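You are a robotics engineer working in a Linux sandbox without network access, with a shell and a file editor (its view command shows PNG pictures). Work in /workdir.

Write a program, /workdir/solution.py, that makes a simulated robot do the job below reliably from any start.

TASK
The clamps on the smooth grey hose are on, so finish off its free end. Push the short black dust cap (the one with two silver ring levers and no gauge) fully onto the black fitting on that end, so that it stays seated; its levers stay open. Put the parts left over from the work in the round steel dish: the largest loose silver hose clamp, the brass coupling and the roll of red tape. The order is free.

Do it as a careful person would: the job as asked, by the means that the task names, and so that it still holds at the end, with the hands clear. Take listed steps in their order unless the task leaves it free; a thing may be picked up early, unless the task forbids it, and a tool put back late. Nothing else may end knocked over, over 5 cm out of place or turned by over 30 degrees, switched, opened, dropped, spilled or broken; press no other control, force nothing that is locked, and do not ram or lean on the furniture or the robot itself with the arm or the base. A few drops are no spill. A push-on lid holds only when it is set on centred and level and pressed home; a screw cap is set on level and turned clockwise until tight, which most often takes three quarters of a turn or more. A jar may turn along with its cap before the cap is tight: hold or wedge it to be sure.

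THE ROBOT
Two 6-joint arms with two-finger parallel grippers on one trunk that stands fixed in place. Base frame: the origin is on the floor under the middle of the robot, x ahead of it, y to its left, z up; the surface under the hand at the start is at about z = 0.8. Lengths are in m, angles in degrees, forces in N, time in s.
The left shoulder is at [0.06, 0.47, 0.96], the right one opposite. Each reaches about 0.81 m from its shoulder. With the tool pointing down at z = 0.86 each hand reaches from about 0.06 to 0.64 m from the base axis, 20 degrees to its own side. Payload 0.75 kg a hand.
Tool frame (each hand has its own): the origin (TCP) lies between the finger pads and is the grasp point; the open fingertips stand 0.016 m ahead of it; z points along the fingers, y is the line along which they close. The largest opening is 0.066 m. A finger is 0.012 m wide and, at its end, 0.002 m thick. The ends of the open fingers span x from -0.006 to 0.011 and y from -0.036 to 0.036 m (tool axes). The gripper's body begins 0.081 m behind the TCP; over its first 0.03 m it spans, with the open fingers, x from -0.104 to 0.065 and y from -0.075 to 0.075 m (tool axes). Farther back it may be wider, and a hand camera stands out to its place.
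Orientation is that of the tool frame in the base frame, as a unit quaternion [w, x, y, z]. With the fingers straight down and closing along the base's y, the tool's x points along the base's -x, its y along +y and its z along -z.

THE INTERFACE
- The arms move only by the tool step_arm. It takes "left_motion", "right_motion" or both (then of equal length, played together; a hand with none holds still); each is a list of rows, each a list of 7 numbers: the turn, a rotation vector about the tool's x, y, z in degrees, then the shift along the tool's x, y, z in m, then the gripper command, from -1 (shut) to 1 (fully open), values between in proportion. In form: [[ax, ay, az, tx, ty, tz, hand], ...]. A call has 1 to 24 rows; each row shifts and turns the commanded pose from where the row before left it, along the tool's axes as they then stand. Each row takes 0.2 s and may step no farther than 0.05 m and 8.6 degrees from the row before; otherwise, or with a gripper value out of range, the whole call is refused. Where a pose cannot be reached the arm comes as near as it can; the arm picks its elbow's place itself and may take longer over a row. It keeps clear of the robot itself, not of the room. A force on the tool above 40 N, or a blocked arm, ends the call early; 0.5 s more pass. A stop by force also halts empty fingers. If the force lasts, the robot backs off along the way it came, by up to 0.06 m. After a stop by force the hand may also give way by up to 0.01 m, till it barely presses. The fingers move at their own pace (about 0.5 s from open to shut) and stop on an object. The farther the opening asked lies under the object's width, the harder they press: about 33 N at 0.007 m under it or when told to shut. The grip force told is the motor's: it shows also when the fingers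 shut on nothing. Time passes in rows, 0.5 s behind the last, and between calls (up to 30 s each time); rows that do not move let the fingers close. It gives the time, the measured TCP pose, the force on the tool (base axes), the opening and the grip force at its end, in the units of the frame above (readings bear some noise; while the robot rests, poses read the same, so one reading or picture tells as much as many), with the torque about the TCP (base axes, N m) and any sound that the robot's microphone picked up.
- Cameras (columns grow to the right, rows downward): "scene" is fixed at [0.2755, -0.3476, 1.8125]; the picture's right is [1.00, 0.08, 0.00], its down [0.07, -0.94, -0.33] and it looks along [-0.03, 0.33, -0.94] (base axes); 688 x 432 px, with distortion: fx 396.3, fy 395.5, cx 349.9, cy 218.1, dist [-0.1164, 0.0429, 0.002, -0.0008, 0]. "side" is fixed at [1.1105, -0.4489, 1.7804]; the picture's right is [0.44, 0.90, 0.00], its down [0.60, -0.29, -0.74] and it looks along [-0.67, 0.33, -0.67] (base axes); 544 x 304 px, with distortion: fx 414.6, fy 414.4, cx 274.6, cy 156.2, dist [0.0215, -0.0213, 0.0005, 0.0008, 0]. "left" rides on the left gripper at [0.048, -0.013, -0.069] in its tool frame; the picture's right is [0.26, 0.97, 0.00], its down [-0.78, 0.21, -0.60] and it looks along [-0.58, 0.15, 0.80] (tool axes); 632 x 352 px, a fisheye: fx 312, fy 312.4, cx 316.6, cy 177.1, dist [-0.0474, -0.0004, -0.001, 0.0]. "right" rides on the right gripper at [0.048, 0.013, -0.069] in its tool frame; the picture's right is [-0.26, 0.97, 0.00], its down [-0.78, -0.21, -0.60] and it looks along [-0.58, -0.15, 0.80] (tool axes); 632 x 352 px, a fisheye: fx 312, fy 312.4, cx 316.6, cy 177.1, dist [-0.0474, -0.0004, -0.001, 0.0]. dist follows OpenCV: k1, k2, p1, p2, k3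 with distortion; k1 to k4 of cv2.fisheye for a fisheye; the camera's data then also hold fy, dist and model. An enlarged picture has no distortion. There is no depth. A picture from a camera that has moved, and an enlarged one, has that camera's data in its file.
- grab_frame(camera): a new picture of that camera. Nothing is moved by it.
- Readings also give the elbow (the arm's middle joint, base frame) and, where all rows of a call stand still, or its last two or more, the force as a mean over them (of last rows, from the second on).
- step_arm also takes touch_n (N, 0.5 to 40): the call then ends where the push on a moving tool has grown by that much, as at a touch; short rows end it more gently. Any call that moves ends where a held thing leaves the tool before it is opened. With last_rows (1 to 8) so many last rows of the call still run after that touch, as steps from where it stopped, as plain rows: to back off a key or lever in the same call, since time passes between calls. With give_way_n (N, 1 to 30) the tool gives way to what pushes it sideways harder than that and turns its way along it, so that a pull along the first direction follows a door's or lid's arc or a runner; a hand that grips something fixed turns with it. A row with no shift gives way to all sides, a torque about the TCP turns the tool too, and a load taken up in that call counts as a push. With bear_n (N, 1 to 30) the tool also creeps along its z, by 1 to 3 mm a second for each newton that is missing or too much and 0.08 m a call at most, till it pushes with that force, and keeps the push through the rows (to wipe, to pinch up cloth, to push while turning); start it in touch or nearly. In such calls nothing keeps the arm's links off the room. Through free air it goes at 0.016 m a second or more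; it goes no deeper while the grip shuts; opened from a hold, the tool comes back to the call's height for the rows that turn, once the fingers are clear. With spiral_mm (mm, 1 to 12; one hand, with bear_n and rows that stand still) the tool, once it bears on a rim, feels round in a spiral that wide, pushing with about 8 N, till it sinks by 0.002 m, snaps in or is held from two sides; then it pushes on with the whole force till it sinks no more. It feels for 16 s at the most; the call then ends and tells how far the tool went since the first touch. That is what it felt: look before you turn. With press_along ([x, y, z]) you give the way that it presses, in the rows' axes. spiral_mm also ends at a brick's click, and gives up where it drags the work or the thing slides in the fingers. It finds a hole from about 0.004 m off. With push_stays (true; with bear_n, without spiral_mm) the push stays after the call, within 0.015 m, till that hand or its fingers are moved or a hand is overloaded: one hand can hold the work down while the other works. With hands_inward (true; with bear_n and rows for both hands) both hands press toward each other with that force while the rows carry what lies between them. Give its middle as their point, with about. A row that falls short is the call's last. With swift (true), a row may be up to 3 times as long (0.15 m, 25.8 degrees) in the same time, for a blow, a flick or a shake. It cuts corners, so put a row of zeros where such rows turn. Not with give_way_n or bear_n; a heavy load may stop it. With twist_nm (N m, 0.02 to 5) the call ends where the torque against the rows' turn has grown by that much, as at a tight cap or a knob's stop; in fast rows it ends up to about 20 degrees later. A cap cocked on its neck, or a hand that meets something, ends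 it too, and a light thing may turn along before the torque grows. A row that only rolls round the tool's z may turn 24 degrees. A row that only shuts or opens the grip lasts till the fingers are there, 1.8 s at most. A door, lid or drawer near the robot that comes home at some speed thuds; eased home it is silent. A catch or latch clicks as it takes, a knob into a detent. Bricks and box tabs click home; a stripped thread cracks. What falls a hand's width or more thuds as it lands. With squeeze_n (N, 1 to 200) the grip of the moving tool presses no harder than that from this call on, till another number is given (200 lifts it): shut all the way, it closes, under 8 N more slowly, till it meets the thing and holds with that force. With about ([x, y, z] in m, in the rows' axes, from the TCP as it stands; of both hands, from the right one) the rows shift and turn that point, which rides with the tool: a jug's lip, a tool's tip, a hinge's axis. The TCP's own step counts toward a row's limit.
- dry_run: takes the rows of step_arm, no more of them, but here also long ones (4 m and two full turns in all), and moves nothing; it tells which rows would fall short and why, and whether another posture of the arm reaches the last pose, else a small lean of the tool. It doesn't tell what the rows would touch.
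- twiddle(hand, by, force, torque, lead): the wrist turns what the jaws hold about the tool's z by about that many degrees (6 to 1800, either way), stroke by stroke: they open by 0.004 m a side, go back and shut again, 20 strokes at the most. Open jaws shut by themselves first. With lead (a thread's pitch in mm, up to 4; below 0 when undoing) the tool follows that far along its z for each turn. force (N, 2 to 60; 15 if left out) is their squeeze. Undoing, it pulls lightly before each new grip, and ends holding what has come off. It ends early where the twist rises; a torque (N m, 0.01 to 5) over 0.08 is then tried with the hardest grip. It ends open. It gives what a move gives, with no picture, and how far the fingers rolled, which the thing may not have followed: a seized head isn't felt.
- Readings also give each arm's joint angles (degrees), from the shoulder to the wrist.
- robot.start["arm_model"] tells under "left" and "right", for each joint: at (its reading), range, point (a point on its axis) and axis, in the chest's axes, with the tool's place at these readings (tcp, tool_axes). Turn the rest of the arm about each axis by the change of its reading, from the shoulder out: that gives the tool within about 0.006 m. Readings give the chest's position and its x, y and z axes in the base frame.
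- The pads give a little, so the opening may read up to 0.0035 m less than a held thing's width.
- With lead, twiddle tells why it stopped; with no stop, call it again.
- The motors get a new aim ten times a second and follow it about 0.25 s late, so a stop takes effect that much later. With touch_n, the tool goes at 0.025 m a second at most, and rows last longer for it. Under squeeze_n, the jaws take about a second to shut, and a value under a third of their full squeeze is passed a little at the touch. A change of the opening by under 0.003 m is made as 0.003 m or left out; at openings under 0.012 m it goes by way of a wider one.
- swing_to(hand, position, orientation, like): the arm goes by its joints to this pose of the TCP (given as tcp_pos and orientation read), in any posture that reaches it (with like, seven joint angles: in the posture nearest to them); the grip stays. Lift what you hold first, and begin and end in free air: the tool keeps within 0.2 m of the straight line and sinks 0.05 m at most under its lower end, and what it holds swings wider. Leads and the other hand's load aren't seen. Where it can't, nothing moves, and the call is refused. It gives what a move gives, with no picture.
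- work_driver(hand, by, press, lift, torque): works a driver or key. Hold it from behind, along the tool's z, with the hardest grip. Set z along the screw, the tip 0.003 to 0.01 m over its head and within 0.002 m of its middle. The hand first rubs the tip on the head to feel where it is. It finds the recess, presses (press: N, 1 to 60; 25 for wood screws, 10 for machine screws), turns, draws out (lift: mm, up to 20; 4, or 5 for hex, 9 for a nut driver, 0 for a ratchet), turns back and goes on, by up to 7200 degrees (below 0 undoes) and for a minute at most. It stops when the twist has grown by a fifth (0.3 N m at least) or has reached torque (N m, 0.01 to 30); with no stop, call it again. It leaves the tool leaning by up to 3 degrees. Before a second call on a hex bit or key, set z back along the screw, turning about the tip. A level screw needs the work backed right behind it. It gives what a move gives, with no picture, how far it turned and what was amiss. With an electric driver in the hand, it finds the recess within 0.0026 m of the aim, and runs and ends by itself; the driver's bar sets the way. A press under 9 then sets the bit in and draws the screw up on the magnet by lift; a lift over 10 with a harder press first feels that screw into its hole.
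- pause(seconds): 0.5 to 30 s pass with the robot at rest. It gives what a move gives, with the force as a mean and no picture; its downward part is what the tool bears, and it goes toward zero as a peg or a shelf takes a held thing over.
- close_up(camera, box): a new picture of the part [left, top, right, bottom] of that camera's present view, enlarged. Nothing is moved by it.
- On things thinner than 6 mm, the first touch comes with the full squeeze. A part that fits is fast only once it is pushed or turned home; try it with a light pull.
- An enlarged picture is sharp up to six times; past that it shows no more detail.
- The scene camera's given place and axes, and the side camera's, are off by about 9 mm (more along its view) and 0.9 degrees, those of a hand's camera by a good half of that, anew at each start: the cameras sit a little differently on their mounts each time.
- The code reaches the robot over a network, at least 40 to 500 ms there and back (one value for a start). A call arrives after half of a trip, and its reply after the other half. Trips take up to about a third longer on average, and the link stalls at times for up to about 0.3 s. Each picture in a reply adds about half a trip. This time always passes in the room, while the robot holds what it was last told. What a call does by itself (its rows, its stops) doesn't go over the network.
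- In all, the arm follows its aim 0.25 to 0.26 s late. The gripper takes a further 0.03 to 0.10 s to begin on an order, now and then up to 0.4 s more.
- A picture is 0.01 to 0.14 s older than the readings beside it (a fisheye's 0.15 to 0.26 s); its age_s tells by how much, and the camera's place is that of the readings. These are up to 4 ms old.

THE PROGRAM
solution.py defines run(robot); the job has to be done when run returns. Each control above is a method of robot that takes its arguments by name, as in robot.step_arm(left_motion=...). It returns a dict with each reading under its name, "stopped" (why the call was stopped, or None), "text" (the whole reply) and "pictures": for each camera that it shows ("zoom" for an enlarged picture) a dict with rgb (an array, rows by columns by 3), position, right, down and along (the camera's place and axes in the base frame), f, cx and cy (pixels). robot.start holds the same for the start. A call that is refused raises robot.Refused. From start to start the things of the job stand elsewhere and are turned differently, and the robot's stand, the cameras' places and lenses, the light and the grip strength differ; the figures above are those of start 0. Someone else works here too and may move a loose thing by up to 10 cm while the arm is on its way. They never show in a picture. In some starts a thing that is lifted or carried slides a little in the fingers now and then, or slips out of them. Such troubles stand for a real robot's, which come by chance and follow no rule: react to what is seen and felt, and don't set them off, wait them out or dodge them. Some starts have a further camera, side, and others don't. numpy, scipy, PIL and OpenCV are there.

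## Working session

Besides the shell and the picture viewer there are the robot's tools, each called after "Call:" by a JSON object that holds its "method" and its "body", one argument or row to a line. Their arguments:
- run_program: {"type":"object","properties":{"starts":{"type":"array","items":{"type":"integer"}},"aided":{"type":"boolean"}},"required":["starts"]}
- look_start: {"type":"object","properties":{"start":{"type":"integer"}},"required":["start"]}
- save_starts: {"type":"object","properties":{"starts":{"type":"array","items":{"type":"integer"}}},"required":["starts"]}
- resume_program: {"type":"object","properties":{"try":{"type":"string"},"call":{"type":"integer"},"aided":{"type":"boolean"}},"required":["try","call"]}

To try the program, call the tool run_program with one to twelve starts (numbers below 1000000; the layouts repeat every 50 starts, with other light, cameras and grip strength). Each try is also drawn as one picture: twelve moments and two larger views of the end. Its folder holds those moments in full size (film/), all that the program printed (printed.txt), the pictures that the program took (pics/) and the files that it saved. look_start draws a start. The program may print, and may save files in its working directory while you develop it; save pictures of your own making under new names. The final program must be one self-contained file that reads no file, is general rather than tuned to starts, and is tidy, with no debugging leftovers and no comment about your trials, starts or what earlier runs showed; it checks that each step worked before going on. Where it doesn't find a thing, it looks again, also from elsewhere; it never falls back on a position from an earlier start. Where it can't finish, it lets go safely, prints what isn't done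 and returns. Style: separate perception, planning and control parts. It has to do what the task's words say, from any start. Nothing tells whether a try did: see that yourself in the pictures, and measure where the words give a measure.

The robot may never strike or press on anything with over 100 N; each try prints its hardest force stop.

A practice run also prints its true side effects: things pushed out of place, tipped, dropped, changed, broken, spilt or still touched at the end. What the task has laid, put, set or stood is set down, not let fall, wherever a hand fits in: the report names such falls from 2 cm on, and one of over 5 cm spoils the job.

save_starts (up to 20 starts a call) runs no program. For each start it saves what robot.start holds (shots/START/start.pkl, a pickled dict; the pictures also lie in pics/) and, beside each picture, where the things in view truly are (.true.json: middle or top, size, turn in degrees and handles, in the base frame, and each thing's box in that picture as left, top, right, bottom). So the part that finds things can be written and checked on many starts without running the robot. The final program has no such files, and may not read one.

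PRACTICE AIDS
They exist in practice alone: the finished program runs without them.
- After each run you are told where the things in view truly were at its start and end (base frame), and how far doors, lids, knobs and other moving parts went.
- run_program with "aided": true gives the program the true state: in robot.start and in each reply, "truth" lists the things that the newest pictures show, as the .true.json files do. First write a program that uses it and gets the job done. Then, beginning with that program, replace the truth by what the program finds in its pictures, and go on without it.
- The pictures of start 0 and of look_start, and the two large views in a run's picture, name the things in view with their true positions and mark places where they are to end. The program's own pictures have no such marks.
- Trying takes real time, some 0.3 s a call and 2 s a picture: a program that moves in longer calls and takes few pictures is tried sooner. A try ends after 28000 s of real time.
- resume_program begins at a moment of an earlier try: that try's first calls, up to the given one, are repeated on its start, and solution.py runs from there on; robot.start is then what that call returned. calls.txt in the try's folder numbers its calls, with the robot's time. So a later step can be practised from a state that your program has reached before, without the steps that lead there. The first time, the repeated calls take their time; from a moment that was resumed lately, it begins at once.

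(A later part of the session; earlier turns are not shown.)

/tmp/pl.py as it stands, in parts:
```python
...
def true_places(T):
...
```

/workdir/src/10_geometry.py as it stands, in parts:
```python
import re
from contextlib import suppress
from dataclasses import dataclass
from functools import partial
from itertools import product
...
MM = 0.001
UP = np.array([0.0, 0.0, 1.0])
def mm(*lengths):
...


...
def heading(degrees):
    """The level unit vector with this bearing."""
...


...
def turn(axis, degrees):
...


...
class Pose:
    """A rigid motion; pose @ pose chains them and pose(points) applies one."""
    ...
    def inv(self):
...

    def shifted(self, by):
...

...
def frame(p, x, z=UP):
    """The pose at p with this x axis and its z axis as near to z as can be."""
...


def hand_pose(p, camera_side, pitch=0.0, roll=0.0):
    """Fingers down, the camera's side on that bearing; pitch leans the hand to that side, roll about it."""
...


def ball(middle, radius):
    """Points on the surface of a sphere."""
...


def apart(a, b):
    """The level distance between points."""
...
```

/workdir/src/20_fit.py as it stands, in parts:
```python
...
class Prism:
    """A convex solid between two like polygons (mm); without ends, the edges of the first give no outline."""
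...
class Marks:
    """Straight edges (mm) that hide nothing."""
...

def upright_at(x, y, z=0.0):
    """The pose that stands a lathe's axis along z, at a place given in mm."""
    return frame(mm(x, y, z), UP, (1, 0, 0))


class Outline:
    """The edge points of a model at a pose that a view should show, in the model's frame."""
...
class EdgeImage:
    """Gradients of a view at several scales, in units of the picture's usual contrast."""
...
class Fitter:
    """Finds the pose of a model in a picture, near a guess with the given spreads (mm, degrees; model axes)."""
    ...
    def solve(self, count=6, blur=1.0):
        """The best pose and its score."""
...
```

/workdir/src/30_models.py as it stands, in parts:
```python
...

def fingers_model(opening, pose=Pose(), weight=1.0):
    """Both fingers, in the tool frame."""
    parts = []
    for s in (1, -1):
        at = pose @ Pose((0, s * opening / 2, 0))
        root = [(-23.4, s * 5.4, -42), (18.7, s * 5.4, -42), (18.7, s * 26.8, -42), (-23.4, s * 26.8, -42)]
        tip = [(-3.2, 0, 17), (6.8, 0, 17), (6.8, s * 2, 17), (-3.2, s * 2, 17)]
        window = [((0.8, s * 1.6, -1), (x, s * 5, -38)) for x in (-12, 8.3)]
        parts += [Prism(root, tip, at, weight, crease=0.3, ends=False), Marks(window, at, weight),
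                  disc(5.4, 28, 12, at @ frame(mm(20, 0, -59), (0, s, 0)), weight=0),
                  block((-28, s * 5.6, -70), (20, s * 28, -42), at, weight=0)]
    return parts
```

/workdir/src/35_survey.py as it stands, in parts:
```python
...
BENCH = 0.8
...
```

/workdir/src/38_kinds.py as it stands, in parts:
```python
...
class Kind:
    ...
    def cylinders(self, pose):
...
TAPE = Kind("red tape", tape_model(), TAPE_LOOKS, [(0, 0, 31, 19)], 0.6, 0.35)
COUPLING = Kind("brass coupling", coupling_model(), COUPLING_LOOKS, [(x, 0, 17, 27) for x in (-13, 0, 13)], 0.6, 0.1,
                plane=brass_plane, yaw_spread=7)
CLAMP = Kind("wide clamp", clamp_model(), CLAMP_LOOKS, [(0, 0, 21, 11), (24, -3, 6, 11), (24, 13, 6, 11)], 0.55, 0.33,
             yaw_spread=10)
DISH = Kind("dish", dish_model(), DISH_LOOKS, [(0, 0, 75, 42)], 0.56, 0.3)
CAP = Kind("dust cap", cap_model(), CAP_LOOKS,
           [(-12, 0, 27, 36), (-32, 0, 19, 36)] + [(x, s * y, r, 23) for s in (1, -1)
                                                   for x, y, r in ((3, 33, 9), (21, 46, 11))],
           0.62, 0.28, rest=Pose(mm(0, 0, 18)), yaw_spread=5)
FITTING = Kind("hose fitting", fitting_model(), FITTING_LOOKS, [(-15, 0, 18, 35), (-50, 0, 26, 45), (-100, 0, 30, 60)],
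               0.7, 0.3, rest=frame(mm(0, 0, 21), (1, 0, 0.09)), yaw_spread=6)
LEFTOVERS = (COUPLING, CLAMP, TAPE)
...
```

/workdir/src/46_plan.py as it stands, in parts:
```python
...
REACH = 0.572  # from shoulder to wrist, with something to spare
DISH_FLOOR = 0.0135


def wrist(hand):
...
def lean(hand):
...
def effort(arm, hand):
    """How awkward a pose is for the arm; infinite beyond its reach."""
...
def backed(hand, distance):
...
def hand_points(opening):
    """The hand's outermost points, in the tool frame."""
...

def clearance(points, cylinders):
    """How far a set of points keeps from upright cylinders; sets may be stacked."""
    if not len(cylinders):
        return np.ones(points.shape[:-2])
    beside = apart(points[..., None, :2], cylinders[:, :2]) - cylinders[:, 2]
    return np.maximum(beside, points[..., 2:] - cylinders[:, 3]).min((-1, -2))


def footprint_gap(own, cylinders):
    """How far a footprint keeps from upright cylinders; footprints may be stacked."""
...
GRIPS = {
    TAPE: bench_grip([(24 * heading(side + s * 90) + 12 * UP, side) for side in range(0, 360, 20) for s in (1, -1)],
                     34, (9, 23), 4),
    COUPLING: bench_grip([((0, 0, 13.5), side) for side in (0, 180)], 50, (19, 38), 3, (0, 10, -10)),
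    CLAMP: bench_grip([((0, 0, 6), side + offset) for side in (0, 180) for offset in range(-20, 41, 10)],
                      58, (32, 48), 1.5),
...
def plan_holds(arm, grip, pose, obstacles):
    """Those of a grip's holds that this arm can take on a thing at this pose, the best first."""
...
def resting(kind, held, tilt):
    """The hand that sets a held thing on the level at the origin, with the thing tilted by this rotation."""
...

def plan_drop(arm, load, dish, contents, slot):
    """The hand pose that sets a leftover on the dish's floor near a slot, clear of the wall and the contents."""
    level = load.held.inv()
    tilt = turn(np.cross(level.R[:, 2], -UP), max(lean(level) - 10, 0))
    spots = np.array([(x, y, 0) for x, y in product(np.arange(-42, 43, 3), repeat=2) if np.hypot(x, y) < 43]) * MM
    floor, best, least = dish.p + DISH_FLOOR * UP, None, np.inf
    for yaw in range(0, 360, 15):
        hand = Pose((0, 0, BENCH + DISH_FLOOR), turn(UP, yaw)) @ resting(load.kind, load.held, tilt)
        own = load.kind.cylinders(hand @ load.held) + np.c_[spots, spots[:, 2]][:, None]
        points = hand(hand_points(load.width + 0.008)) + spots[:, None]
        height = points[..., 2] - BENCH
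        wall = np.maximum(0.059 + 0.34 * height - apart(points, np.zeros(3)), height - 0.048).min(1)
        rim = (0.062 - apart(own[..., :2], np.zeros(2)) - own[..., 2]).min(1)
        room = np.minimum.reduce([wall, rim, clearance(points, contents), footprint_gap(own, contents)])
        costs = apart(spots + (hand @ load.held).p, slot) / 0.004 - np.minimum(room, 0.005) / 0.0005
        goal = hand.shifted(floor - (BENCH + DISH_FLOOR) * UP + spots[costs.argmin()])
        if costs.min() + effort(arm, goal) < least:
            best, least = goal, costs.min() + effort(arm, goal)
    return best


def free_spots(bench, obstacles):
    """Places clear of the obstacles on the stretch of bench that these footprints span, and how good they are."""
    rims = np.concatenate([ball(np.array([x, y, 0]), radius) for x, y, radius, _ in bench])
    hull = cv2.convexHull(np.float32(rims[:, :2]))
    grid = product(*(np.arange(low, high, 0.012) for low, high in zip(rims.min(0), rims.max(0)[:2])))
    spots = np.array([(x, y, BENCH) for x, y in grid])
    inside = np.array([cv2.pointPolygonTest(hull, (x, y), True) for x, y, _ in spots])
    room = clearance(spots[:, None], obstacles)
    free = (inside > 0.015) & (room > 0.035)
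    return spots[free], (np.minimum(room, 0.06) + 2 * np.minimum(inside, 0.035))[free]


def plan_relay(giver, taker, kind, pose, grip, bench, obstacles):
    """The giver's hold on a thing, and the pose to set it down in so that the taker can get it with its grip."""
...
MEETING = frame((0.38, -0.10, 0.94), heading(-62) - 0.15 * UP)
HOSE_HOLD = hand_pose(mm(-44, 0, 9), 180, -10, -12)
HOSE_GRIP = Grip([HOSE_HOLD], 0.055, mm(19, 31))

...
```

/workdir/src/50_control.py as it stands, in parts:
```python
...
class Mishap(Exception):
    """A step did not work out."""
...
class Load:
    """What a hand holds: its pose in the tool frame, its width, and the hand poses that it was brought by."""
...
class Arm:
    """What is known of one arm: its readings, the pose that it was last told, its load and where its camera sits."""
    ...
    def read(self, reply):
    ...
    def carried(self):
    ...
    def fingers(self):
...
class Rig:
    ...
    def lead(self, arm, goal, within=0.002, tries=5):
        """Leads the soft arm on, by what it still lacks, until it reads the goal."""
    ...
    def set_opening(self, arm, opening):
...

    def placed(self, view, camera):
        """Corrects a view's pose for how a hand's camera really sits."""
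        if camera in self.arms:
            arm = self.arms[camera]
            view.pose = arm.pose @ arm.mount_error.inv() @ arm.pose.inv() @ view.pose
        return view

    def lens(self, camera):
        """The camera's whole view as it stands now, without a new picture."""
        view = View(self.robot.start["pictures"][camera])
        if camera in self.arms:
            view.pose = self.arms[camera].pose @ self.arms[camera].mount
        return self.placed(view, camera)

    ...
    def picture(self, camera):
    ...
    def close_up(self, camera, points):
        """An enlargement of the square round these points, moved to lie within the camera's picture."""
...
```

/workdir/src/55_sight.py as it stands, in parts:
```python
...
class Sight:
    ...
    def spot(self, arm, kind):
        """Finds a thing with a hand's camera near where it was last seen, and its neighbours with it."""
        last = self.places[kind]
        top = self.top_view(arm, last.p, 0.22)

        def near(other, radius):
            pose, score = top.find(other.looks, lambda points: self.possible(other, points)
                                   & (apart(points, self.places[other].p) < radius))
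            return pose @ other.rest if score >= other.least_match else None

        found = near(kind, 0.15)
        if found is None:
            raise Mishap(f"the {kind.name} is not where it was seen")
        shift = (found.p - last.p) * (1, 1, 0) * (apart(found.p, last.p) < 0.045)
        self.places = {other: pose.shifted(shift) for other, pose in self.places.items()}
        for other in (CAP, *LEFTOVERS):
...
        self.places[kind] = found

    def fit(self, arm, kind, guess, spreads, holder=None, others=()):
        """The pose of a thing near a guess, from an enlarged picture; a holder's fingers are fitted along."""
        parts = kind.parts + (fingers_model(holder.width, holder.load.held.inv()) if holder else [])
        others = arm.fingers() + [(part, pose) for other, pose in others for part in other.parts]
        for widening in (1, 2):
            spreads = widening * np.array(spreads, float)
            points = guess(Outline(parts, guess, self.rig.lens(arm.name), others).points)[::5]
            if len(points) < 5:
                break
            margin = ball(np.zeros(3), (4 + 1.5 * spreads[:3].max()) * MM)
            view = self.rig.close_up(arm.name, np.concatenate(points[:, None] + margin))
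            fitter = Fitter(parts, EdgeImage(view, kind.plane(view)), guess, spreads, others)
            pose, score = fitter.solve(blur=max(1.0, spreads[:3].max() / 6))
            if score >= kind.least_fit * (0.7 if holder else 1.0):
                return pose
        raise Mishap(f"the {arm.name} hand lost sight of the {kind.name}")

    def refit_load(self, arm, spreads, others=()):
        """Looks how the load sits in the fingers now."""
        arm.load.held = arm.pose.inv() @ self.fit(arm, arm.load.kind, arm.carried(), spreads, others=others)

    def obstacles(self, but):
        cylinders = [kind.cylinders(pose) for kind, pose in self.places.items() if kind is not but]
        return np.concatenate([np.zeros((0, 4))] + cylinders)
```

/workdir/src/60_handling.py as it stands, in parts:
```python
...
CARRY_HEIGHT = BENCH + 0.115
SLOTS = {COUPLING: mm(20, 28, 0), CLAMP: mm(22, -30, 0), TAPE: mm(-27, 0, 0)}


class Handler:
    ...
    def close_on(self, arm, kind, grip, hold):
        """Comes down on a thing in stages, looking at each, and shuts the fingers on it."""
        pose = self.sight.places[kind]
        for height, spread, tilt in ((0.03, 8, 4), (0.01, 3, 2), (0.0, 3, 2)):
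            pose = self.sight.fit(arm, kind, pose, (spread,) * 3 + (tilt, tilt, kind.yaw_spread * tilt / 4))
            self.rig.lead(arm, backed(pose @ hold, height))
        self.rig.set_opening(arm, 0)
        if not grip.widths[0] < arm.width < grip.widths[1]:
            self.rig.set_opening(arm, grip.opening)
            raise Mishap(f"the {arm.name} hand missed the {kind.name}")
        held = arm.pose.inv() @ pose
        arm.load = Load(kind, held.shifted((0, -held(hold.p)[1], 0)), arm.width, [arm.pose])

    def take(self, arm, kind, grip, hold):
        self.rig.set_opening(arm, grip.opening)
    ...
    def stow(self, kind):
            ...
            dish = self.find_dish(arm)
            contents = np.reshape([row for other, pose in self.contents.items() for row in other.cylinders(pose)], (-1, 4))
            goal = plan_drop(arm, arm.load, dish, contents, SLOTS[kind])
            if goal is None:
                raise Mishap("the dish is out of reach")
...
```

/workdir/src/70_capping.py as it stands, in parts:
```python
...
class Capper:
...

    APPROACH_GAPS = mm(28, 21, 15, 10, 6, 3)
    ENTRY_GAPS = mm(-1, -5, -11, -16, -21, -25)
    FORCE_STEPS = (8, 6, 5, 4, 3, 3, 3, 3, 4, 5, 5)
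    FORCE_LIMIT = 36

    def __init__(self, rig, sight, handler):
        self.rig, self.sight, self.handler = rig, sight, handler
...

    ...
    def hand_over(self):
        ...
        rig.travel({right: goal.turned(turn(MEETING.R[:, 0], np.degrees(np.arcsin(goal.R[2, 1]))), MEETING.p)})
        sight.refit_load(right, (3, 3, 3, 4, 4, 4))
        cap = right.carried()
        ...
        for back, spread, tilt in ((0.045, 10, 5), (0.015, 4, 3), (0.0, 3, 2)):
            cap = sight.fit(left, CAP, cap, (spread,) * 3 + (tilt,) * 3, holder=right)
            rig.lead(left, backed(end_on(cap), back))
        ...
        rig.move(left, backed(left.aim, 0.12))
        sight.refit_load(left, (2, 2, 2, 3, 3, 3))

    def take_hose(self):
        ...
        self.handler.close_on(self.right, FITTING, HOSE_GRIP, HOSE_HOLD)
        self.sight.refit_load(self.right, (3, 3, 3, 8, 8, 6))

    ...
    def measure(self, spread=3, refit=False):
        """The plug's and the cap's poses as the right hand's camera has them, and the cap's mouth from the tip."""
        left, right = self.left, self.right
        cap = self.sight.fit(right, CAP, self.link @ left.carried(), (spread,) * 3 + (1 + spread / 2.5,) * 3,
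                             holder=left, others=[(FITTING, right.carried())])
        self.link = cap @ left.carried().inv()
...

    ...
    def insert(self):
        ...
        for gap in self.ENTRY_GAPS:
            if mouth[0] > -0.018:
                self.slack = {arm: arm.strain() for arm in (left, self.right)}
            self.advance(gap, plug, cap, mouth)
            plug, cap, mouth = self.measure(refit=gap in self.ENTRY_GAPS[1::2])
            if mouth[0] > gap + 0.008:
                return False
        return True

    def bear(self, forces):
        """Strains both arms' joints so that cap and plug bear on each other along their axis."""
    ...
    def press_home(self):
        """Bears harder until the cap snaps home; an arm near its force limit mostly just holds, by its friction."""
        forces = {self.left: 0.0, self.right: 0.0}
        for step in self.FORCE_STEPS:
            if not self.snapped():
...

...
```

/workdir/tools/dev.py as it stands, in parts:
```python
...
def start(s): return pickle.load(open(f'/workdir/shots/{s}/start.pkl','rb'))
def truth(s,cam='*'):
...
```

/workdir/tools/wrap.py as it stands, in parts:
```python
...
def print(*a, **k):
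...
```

```bash
cd /workdir; python3 - <<'E'
p='src/10_geometry.py'; s=open(p).read()
s=s.replace("from contextlib import suppress\n","from contextlib import suppress\nfrom copy import copy\n")
open(p,'w').write(s)
p='src/20_fit.py'; s=open(p).read()
s=s.replace('''def upright_at(''','''def placed(parts, pose):
    """The parts of a model that stands at this pose in another frame."""
    parts = [copy(part) for part in parts]
    for part in parts:
        part.pose = pose @ part.pose
    return parts


def upright_at(''')
open(p,'w').write(s)
p='src/50_control.py'; s=open(p).read()
s=s.replace("self.placed(","self.corrected(").replace("def placed(","def corrected(")
open(p,'w').write(s)

p='src/55_sight.py'; s=open(p).read()
a=s.index("        shift = (found.p"); b=s.index("    def obstacles(")
s=s[:a]+'''        shift = (found.p - last.p) * (1, 1, 0) * (apart(found.p, last.p) < 0.045)
        for other in (CAP, *LEFTOVERS):
            if other is not kind and other in self.places and apart(self.places[other].p, found.p) < 0.2:
                self.places[other] = near(other, 0.12) or self.places[other].shifted(shift)
        self.places[kind] = found

    def match(self, arm, kind, parts, guess, spreads, others, least):
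        """The pose of a model near a guess, from an enlarged picture."""
        others = arm.fingers() + [(part, pose) for other, pose in others for part in other.parts]
        for widening in (1, 2):
            spreads = widening * np.array(spreads, float)
            points = guess(Outline(parts, guess, self.rig.lens(arm.name), others).points)[::5]
            if len(points) < 5:
                break
            margin = ball(np.zeros(3), (4 + 1.5 * spreads[:3].max()) * MM)
            view = self.rig.close_up(arm.name, np.concatenate(points[:, None] + margin))
            fitter = Fitter(parts, EdgeImage(view, kind.plane(view)), guess, spreads, others)
            pose, score = fitter.solve(blur=max(1.0, spreads[:3].max() / 6))
            if score >= least:
                return pose
        raise Mishap(f"the {arm.name} hand lost sight of the {kind.name}")

    def fit(self, arm, kind, guess, spreads, others=()):
        return self.match(arm, kind, kind.parts, guess, spreads, others, kind.least_fit)

    def fit_held(self, arm, holder, guess, spreads, others=()):
        """The pose of the other hand's load, fitted together with that hand's fingers."""
        kind = holder.load.kind
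        parts = kind.parts + placed(fingers_model(holder.width), holder.load.held.inv())
        return self.match(arm, kind, parts, guess, spreads, others, 0.7 * kind.least_fit)

    def refit_load(self, arm, spreads, others=()):
        """Looks how the load has slid and turned in the fingers; the spreads are in the tool's axes."""
        load = arm.load
        moved = self.match(arm, load.kind, placed(load.kind.parts, load.held), arm.pose, spreads, others,
                           load.kind.least_fit)
        load.held = arm.pose.inv() @ moved @ load.held

'''+s[b:]
open(p,'w').write(s)

p='src/30_models.py'; s=open(p).read()
s=s.replace("def fingers_model(opening, pose=Pose(), weight=1.0):","def fingers_model(opening):").replace("at = pose @ Pose((0, s * opening / 2, 0))","at = Pose((0, s * opening / 2, 0))").replace("Prism(root, tip, at, weight, crease=0.3, ends=False), Marks(window, at, weight),","Prism(root, tip, at, crease=0.3, ends=False), Marks(window, at),")
open(p,'w').write(s)

p='src/70_capping.py'; s=open(p).read()
s=s.replace("cap = sight.fit(left, CAP, cap, (spread,) * 3 + (tilt,) * 3, holder=right)","cap = sight.fit_held(left, right, cap, (spread,) * 3 + (tilt,) * 3)")
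s=s.replace("""        cap = self.sight.fit(right, CAP, self.link @ left.carried(), (spread,) * 3 + (1 + spread / 2.5,) * 3,
                             holder=left, others=[(FITTING, right.carried())])""","""        cap = self.sight.fit_held(right, left, self.link @ left.carried(), (spread,) * 3 + (1 + spread / 2.5,) * 3,
                                  [(FITTING, right.carried())])""")
s=s.replace("sight.refit_load(right, (3, 3, 3, 4, 4, 4))","sight.refit_load(right, (3, 2, 3, 4, 8, 4))")
s=s.replace("sight.refit_load(left, (2, 2, 2, 3, 3, 3))","sight.refit_load(left, (2, 2, 2, 3, 5, 3))")
s=s.replace("(3, 3, 3, 8, 8, 6))","self.HOSE_SLIP)")
s=s.replace("    FORCE_LIMIT = 36\n","    FORCE_LIMIT = 36\n    HOSE_SLIP = (2.5, 2, 2.5, 8, 10, 6)\n")
s=s.replace("mm(-1, -5, -11, -16, -21, -25)","mm(-1, -5, -11, -16, -21)")
s=s.replace("            if mouth[0] > -0.018:\n","            if mouth[0] > -0.014:\n")
s=s.replace("""            plug, cap, mouth = self.measure(refit=gap in self.ENTRY_GAPS[1::2])
            if mouth[0] > gap + 0.008:
                return False
        return True""","""            plug, cap, mouth = self.measure(refit=gap in self.ENTRY_GAPS[1::2])
            if mouth[0] > gap + 0.008:
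                break
        return mouth[0] < -0.014""")
s=s.replace("    FORCE_STEPS = (8, 6, 5,","    FORCE_STEPS = (6, 5,")
s=s.replace("""        forces = {self.left: 0.0, self.right: 0.0}
""","""        forces = {self.left: 8.0, self.right: 8.0}
        self.bear(forces)
""")
open(p,'w').write(s)

p='src/60_handling.py'; s=open(p).read()
a=s.index("        pose = self.sight.places[kind]\n        for height, spread"); b=s.index("        held = arm.pose.inv() @ pose")
s=s[:a]+'''        pose = self.sight.places[kind]
        for attempt in range(3):
            for height, spread, tilt in ((0.03, 8, 4), (0.01, 3, 2), (0.0, 3, 2)):
                pose = self.sight.fit(arm, kind, pose, (spread,) * 3 + (tilt, tilt, kind.yaw_spread * tilt / 4))
                self.rig.lead(arm, backed(pose @ hold, height or 0.0007 * attempt))
            self.rig.set_opening(arm, 0)
            if grip.widths[0] < arm.width < grip.widths[1]:
                break
            self.rig.set_opening(arm, grip.opening)
        else:
            raise Mishap(f"the {arm.name} hand missed the {kind.name}")
'''+s[b:]
s=s.replace("SLOTS = {COUPLING: mm(20, 28, 0), CLAMP: mm(22, -30, 0), TAPE: mm(-27, 0, 0)}\n","")
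s=s.replace("""            contents = np.reshape([row for other, pose in self.contents.items() for row in other.cylinders(pose)], (-1, 4))
            goal = plan_drop(arm, arm.load, dish, contents, SLOTS[kind])
""","""            goal = plan_drop(arm, arm.load, dish, self.contents)
""")
open(p,'w').write(s)

p='src/46_plan.py'; s=open(p).read()
s=s.replace("HOSE_HOLD = hand_pose(mm(-44, 0, 9), 180, -10, -12)","HOSE_HOLD = hand_pose(mm(-44, 0, 10), 180, -10, -12)").replace("0.055, mm(19, 31))","0.055, mm(19, 25))")
s=s.replace("DISH_FLOOR = 0.0135\n","DISH_FLOOR = 0.0135\nSLOTS = {COUPLING: mm(20, 28, 0), CLAMP: mm(22, -30, 0), TAPE: mm(-27, 0, 0)}  # from the dish's middle\n")
a=s.index("def plan_drop("); b=s.index("def free_spots(")
s=s[:a]+'''def plan_drop(arm, load, dish, contents):
    """The hand pose that sets a leftover on the dish's floor near its slot, clear of the wall and the contents."""
    level = load.held.inv()
    tilt = turn(np.cross(level.R[:, 2], -UP), max(lean(level) - 10, 0))
    present = footprints(contents)
    reserved = footprints({**contents, TAPE: Pose(SLOTS[TAPE])} if TAPE not in (load.kind, *contents) else contents)
    spots = np.array([(x, y, 0) for x, y in product(np.arange(-42, 43, 2), repeat=2) if np.hypot(x, y) < 43]) * MM
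    best, least = None, np.inf
    for yaw in range(0, 360, 10):
        hand = Pose((0, 0, BENCH + DISH_FLOOR), turn(UP, yaw)) @ resting(load.kind, load.held, tilt)
        own = load.kind.cylinders(hand @ load.held) + np.c_[spots, spots[:, 2]][:, None]
        points = hand(hand_points(load.width + 0.008)) + spots[:, None]
        height = points[..., 2] - BENCH
        wall = np.maximum(0.059 + 0.34 * height - apart(points, np.zeros(3)), height - 0.044).min(1)
        rim = (0.063 - apart(own[..., :2], np.zeros(2)) - own[..., 2]).min(1)
        wants = ((wall, 9, 2.0), (rim, 4, 1.5), (clearance(points, present), 4, 1.5), (footprint_gap(own, reserved), 5, 1))
        costs = sum(weight * np.maximum(wanted - room / MM, 0) for room, wanted, weight in wants)
        costs += apart(spots + (hand @ load.held).p, SLOTS[load.kind]) / 0.004
        goal = hand.shifted(dish.p - BENCH * UP + spots[costs.argmin()])
        if costs.min() + effort(arm, goal) < least:
            best, least = goal, costs.min() + effort(arm, goal)
    return best


'''+s[b:]
s=s.replace('''def clearance(points''','''def footprints(places):
    """The upright cylinders (x, y, radius, top) that cover things at their poses."""
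    return np.concatenate([np.zeros((0, 4))] + [kind.cylinders(pose) for kind, pose in places.items()])


def clearance(points''')
open(p,'w').write(s)
p='src/55_sight.py'; s=open(p).read()
s=s[:s.index("        cylinders = [kind.cyl")]+"        return footprints({kind: pose for kind, pose in self.places.items() if kind is not but})\n"
open(p,'w').write(s)
E
cat > /tmp/pk.py <<'E'
exec(open('/tmp/pl.py').read().split("if __name__")[0])
cases=[]
for s in range(0,40,2):
    st=start(s); L,R=Arm('left',st),Arm('right',st); P=true_places(truth(s)); holds={}
    ob=lambda k: footprints({q:p for q,p in P.items() if q is not k}); bench=ob(FITTING)
    for k in LEFTOVERS:
        h=plan_holds(L,GRIPS[k],P[k],ob(k))
        if not h: P[k]=plan_relay(R,L,k,P[k],GRIPS[k],bench,ob(k))[1]; h=plan_holds(L,GRIPS[k],P[k],ob(k))
        holds[k]=h[0]; del P[k]
    cases.append((L,P[DISH],holds))
W={COUPLING:.022,CLAMP:.043,TAPE:.0135}
def ev():
    out=[]
    for L,dish,holds in cases:
        cont={}; row=[]
        for k in LEFTOVERS:
            g=plan_drop(L,Load(k,holds[k].inv(),W[k],[]),dish,cont).shifted(-dish.p*(1,1,0)); q=g@holds[k].inv(); C=footprints(cont)
            pts=g(hand_points(W[k]+.008)); hh=pts[:,2]-BENCH; own=k.cylinders(q)
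            row+=[np.maximum(.059+.34*hh-apart(pts,np.zeros(3)),hh-.044).min(),(0.063-apart(own[:,:2],np.zeros(2))-own[:,2]).min(),min(.05,clearance(pts,C)),min(.05,footprint_gap(own,C))]; cont[k]=q
        out.append(row)
    out=np.array(out)*1000; return 'min '+' '.join('%3.0f'%v for v in out.min(0))+'  med '+' '.join('%3.0f'%v for v in np.median(out,0))
print('wall rim hand gap x3')
import sys
for rot,a,b in eval(sys.argv[1]):
    SLOTS.update({TAPE:-0.028*heading(rot),COUPLING:0.037*heading(rot+a),CLAMP:0.035*heading(rot+b)}); print(rot,a,b,ev(),flush=True)
E
time python3 /tmp/pk.py "[(0,55,-50),(0,-55,50),(90,55,-50),(90,-55,50),(135,55,-50),(135,-55,50),(-45,55,-50),(-45,-55,50),(45,55,-50),(45,-55,50),(180,-55,50),(-90,-55,50)]"
```

```text
wall rim hand gap x3
0 55 -50 min   9   4  50  50   8   3   4  -1   9   3   4  -2  med   9   6  50  50  10   4   9   2  10   4  20   2
0 -55 50 min   9   4  50  50   9   3   5  -1   9   4   5  -3  med   9   6  50  50   9   4  10   3  11   4  11   1
90 55 -50 min   9   4  50  50   9   0   4  -2   9   4   5  -3  med   9   4  50  50  10   4   9   3  10   4  14   3
90 -55 50 min   9   4  50  50   9   3   4  -4   9   3   6  -6  med   9   6  50  50  10   4   9   1  10   4  19   1
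135 55 -50 min   9   5  50  50   8  -0   3  -1   9   4   7  -0  med   9   9  50  50   9   5   8   4  11   4  13   2
135 -55 50 min   9   4  50  50   9   3   3  -1   9   4   6  -2  med   9   9  50  50   9   4   7   3  11   4  20   1
-45 55 -50 min   9   4  50  50   8   1   4  -1  10   4   4  -0  med   9   7  50  50   9   5  10   5  14   4  14   2
-45 -55 50 min   9   4  50  50   9   3   4  -3   9   4   5  -1  med   9   7  50  50   9   4   9   4  12   4   7   2
45 55 -50 min   9   4  50  50   8   0   4  -2   9   3   5   1  med   9   4  50  50  10   4   9   2  11   4  19   2
45 -55 50 min   9   5  50  50   8   3   5  -2   9   3   4  -2  med   9   5  50  50   9   4  11   1  10   4  18   2
180 -55 50 min   9   4  50  50   9   3   5  -1  10   3   4  -3  med   9   4  50  50   9   4  11   4  20   4   8   1
-90 -55 50 min   9   4  50  50   9   3   5  -2  10   4   4  -4  med   9   6  50  50   9   4  10   3  12   4   6   0
real	5m43.741s
user	5m8.833s
sys	0m34.985s
```

```bash
cd /workdir && ls -la . src tools && wc -l src/*.py && cat tools/build.sh
```

```text
.:
total 132
drwxr-xr-x 11 agent agent  4096 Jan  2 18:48 .
drwxr-xr-x 22 root  root   4096 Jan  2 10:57 ..
drwxr-xr-x  2 agent agent  4096 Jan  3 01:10 __pycache__
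drwxr-xr-x  2 agent agent  4096 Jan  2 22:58 exp
drwxr-xr-x  2 agent agent  4096 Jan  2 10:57 pics
drwxr-xr-x 35 agent agent  4096 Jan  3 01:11 runs
drwxr-xr-x 42 agent agent  4096 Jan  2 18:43 shots
-rw-r--r--  1 agent agent 88961 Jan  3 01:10 solution.py
drwxr-xr-x  2 agent agent  4096 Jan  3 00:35 src
drwxr-xr-x  3 agent agent  4096 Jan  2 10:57 start0
drwxr-xr-x  2 agent agent  4096 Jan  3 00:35 tools
drwxr-xr-x  2 agent agent  4096 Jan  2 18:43 v

src:
total 108
drwxr-xr-x  2 agent agent  4096 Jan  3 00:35 .
drwxr-xr-x 11 agent agent  4096 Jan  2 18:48 ..
-rw-r--r--  1 agent agent  6156 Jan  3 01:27 10_geometry.py
-rw-r--r--  1 agent agent 15666 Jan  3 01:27 20_fit.py
-rw-r--r--  1 agent agent  3962 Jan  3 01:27 30_models.py
-rw-r--r--  1 agent agent  7208 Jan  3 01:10 35_survey.py
-rw-r--r--  1 agent agent  1591 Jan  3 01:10 38_kinds.py
-rw-r--r--  1 agent agent  2232 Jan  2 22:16 45_linkage.py
-rw-r--r--  1 agent agent 11616 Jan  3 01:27 46_plan.py
-rw-r--r--  1 agent agent  7844 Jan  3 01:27 50_control.py
-rw-r--r--  1 agent agent  5371 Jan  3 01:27 55_sight.py
-rw-r--r--  1 agent agent  8305 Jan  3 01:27 60_handling.py
-rw-r--r--  1 agent agent 10304 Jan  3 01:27 70_capping.py
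-rw-r--r--  1 agent agent  2972 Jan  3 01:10 90_main.py

tools:
total 60
drwxr-xr-x  2 agent agent 4096 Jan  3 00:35 .
drwxr-xr-x 11 agent agent 4096 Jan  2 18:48 ..
-rwxr-xr-x  1 agent agent  245 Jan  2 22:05 build.sh
-rw-r--r--  1 agent agent 3089 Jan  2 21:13 bundle.py
-rw-r--r--  1 agent agent  589 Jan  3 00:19 calls.py
-rwxr-xr-x  1 agent agent  171 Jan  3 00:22 dbg.sh
-rw-r--r--  1 agent agent 2772 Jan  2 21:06 dev.py
-rw-r--r--  1 agent agent  635 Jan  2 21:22 fits.py
-rw-r--r--  1 agent agent 1765 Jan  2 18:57 kin.py
-rw-r--r--  1 agent agent  599 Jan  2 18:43 mont.py
-rw-r--r--  1 agent agent  913 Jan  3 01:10 sum.py
-rw-r--r--  1 agent agent  584 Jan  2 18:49 trace.py
-rw-r--r--  1 agent agent  587 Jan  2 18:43 tstat.py
-rw-r--r--  1 agent agent 6747 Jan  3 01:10 wrap.py
  174 src/10_geometry.py
  294 src/20_fit.py
   72 src/30_models.py
  133 src/35_survey.py
   36 src/38_kinds.py
   47 src/45_linkage.py
  247 src/46_plan.py
  185 src/50_control.py
  105 src/55_sight.py
  177 src/60_handling.py
  211 src/70_capping.py
   77 src/90_main.py
 1758 total
#!/bin/bash
# [REPLAY="'013',113"] build.sh main.py [clean]
cd /workdir
cat src/[0-8]*.py $1 > solution.py
[ -z "$2" ] && { cat tools/wrap.py; echo "_REPLAY = (${REPLAY})"; } >> solution.py
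python3 -m py_compile solution.py && wc -l solution.py
```

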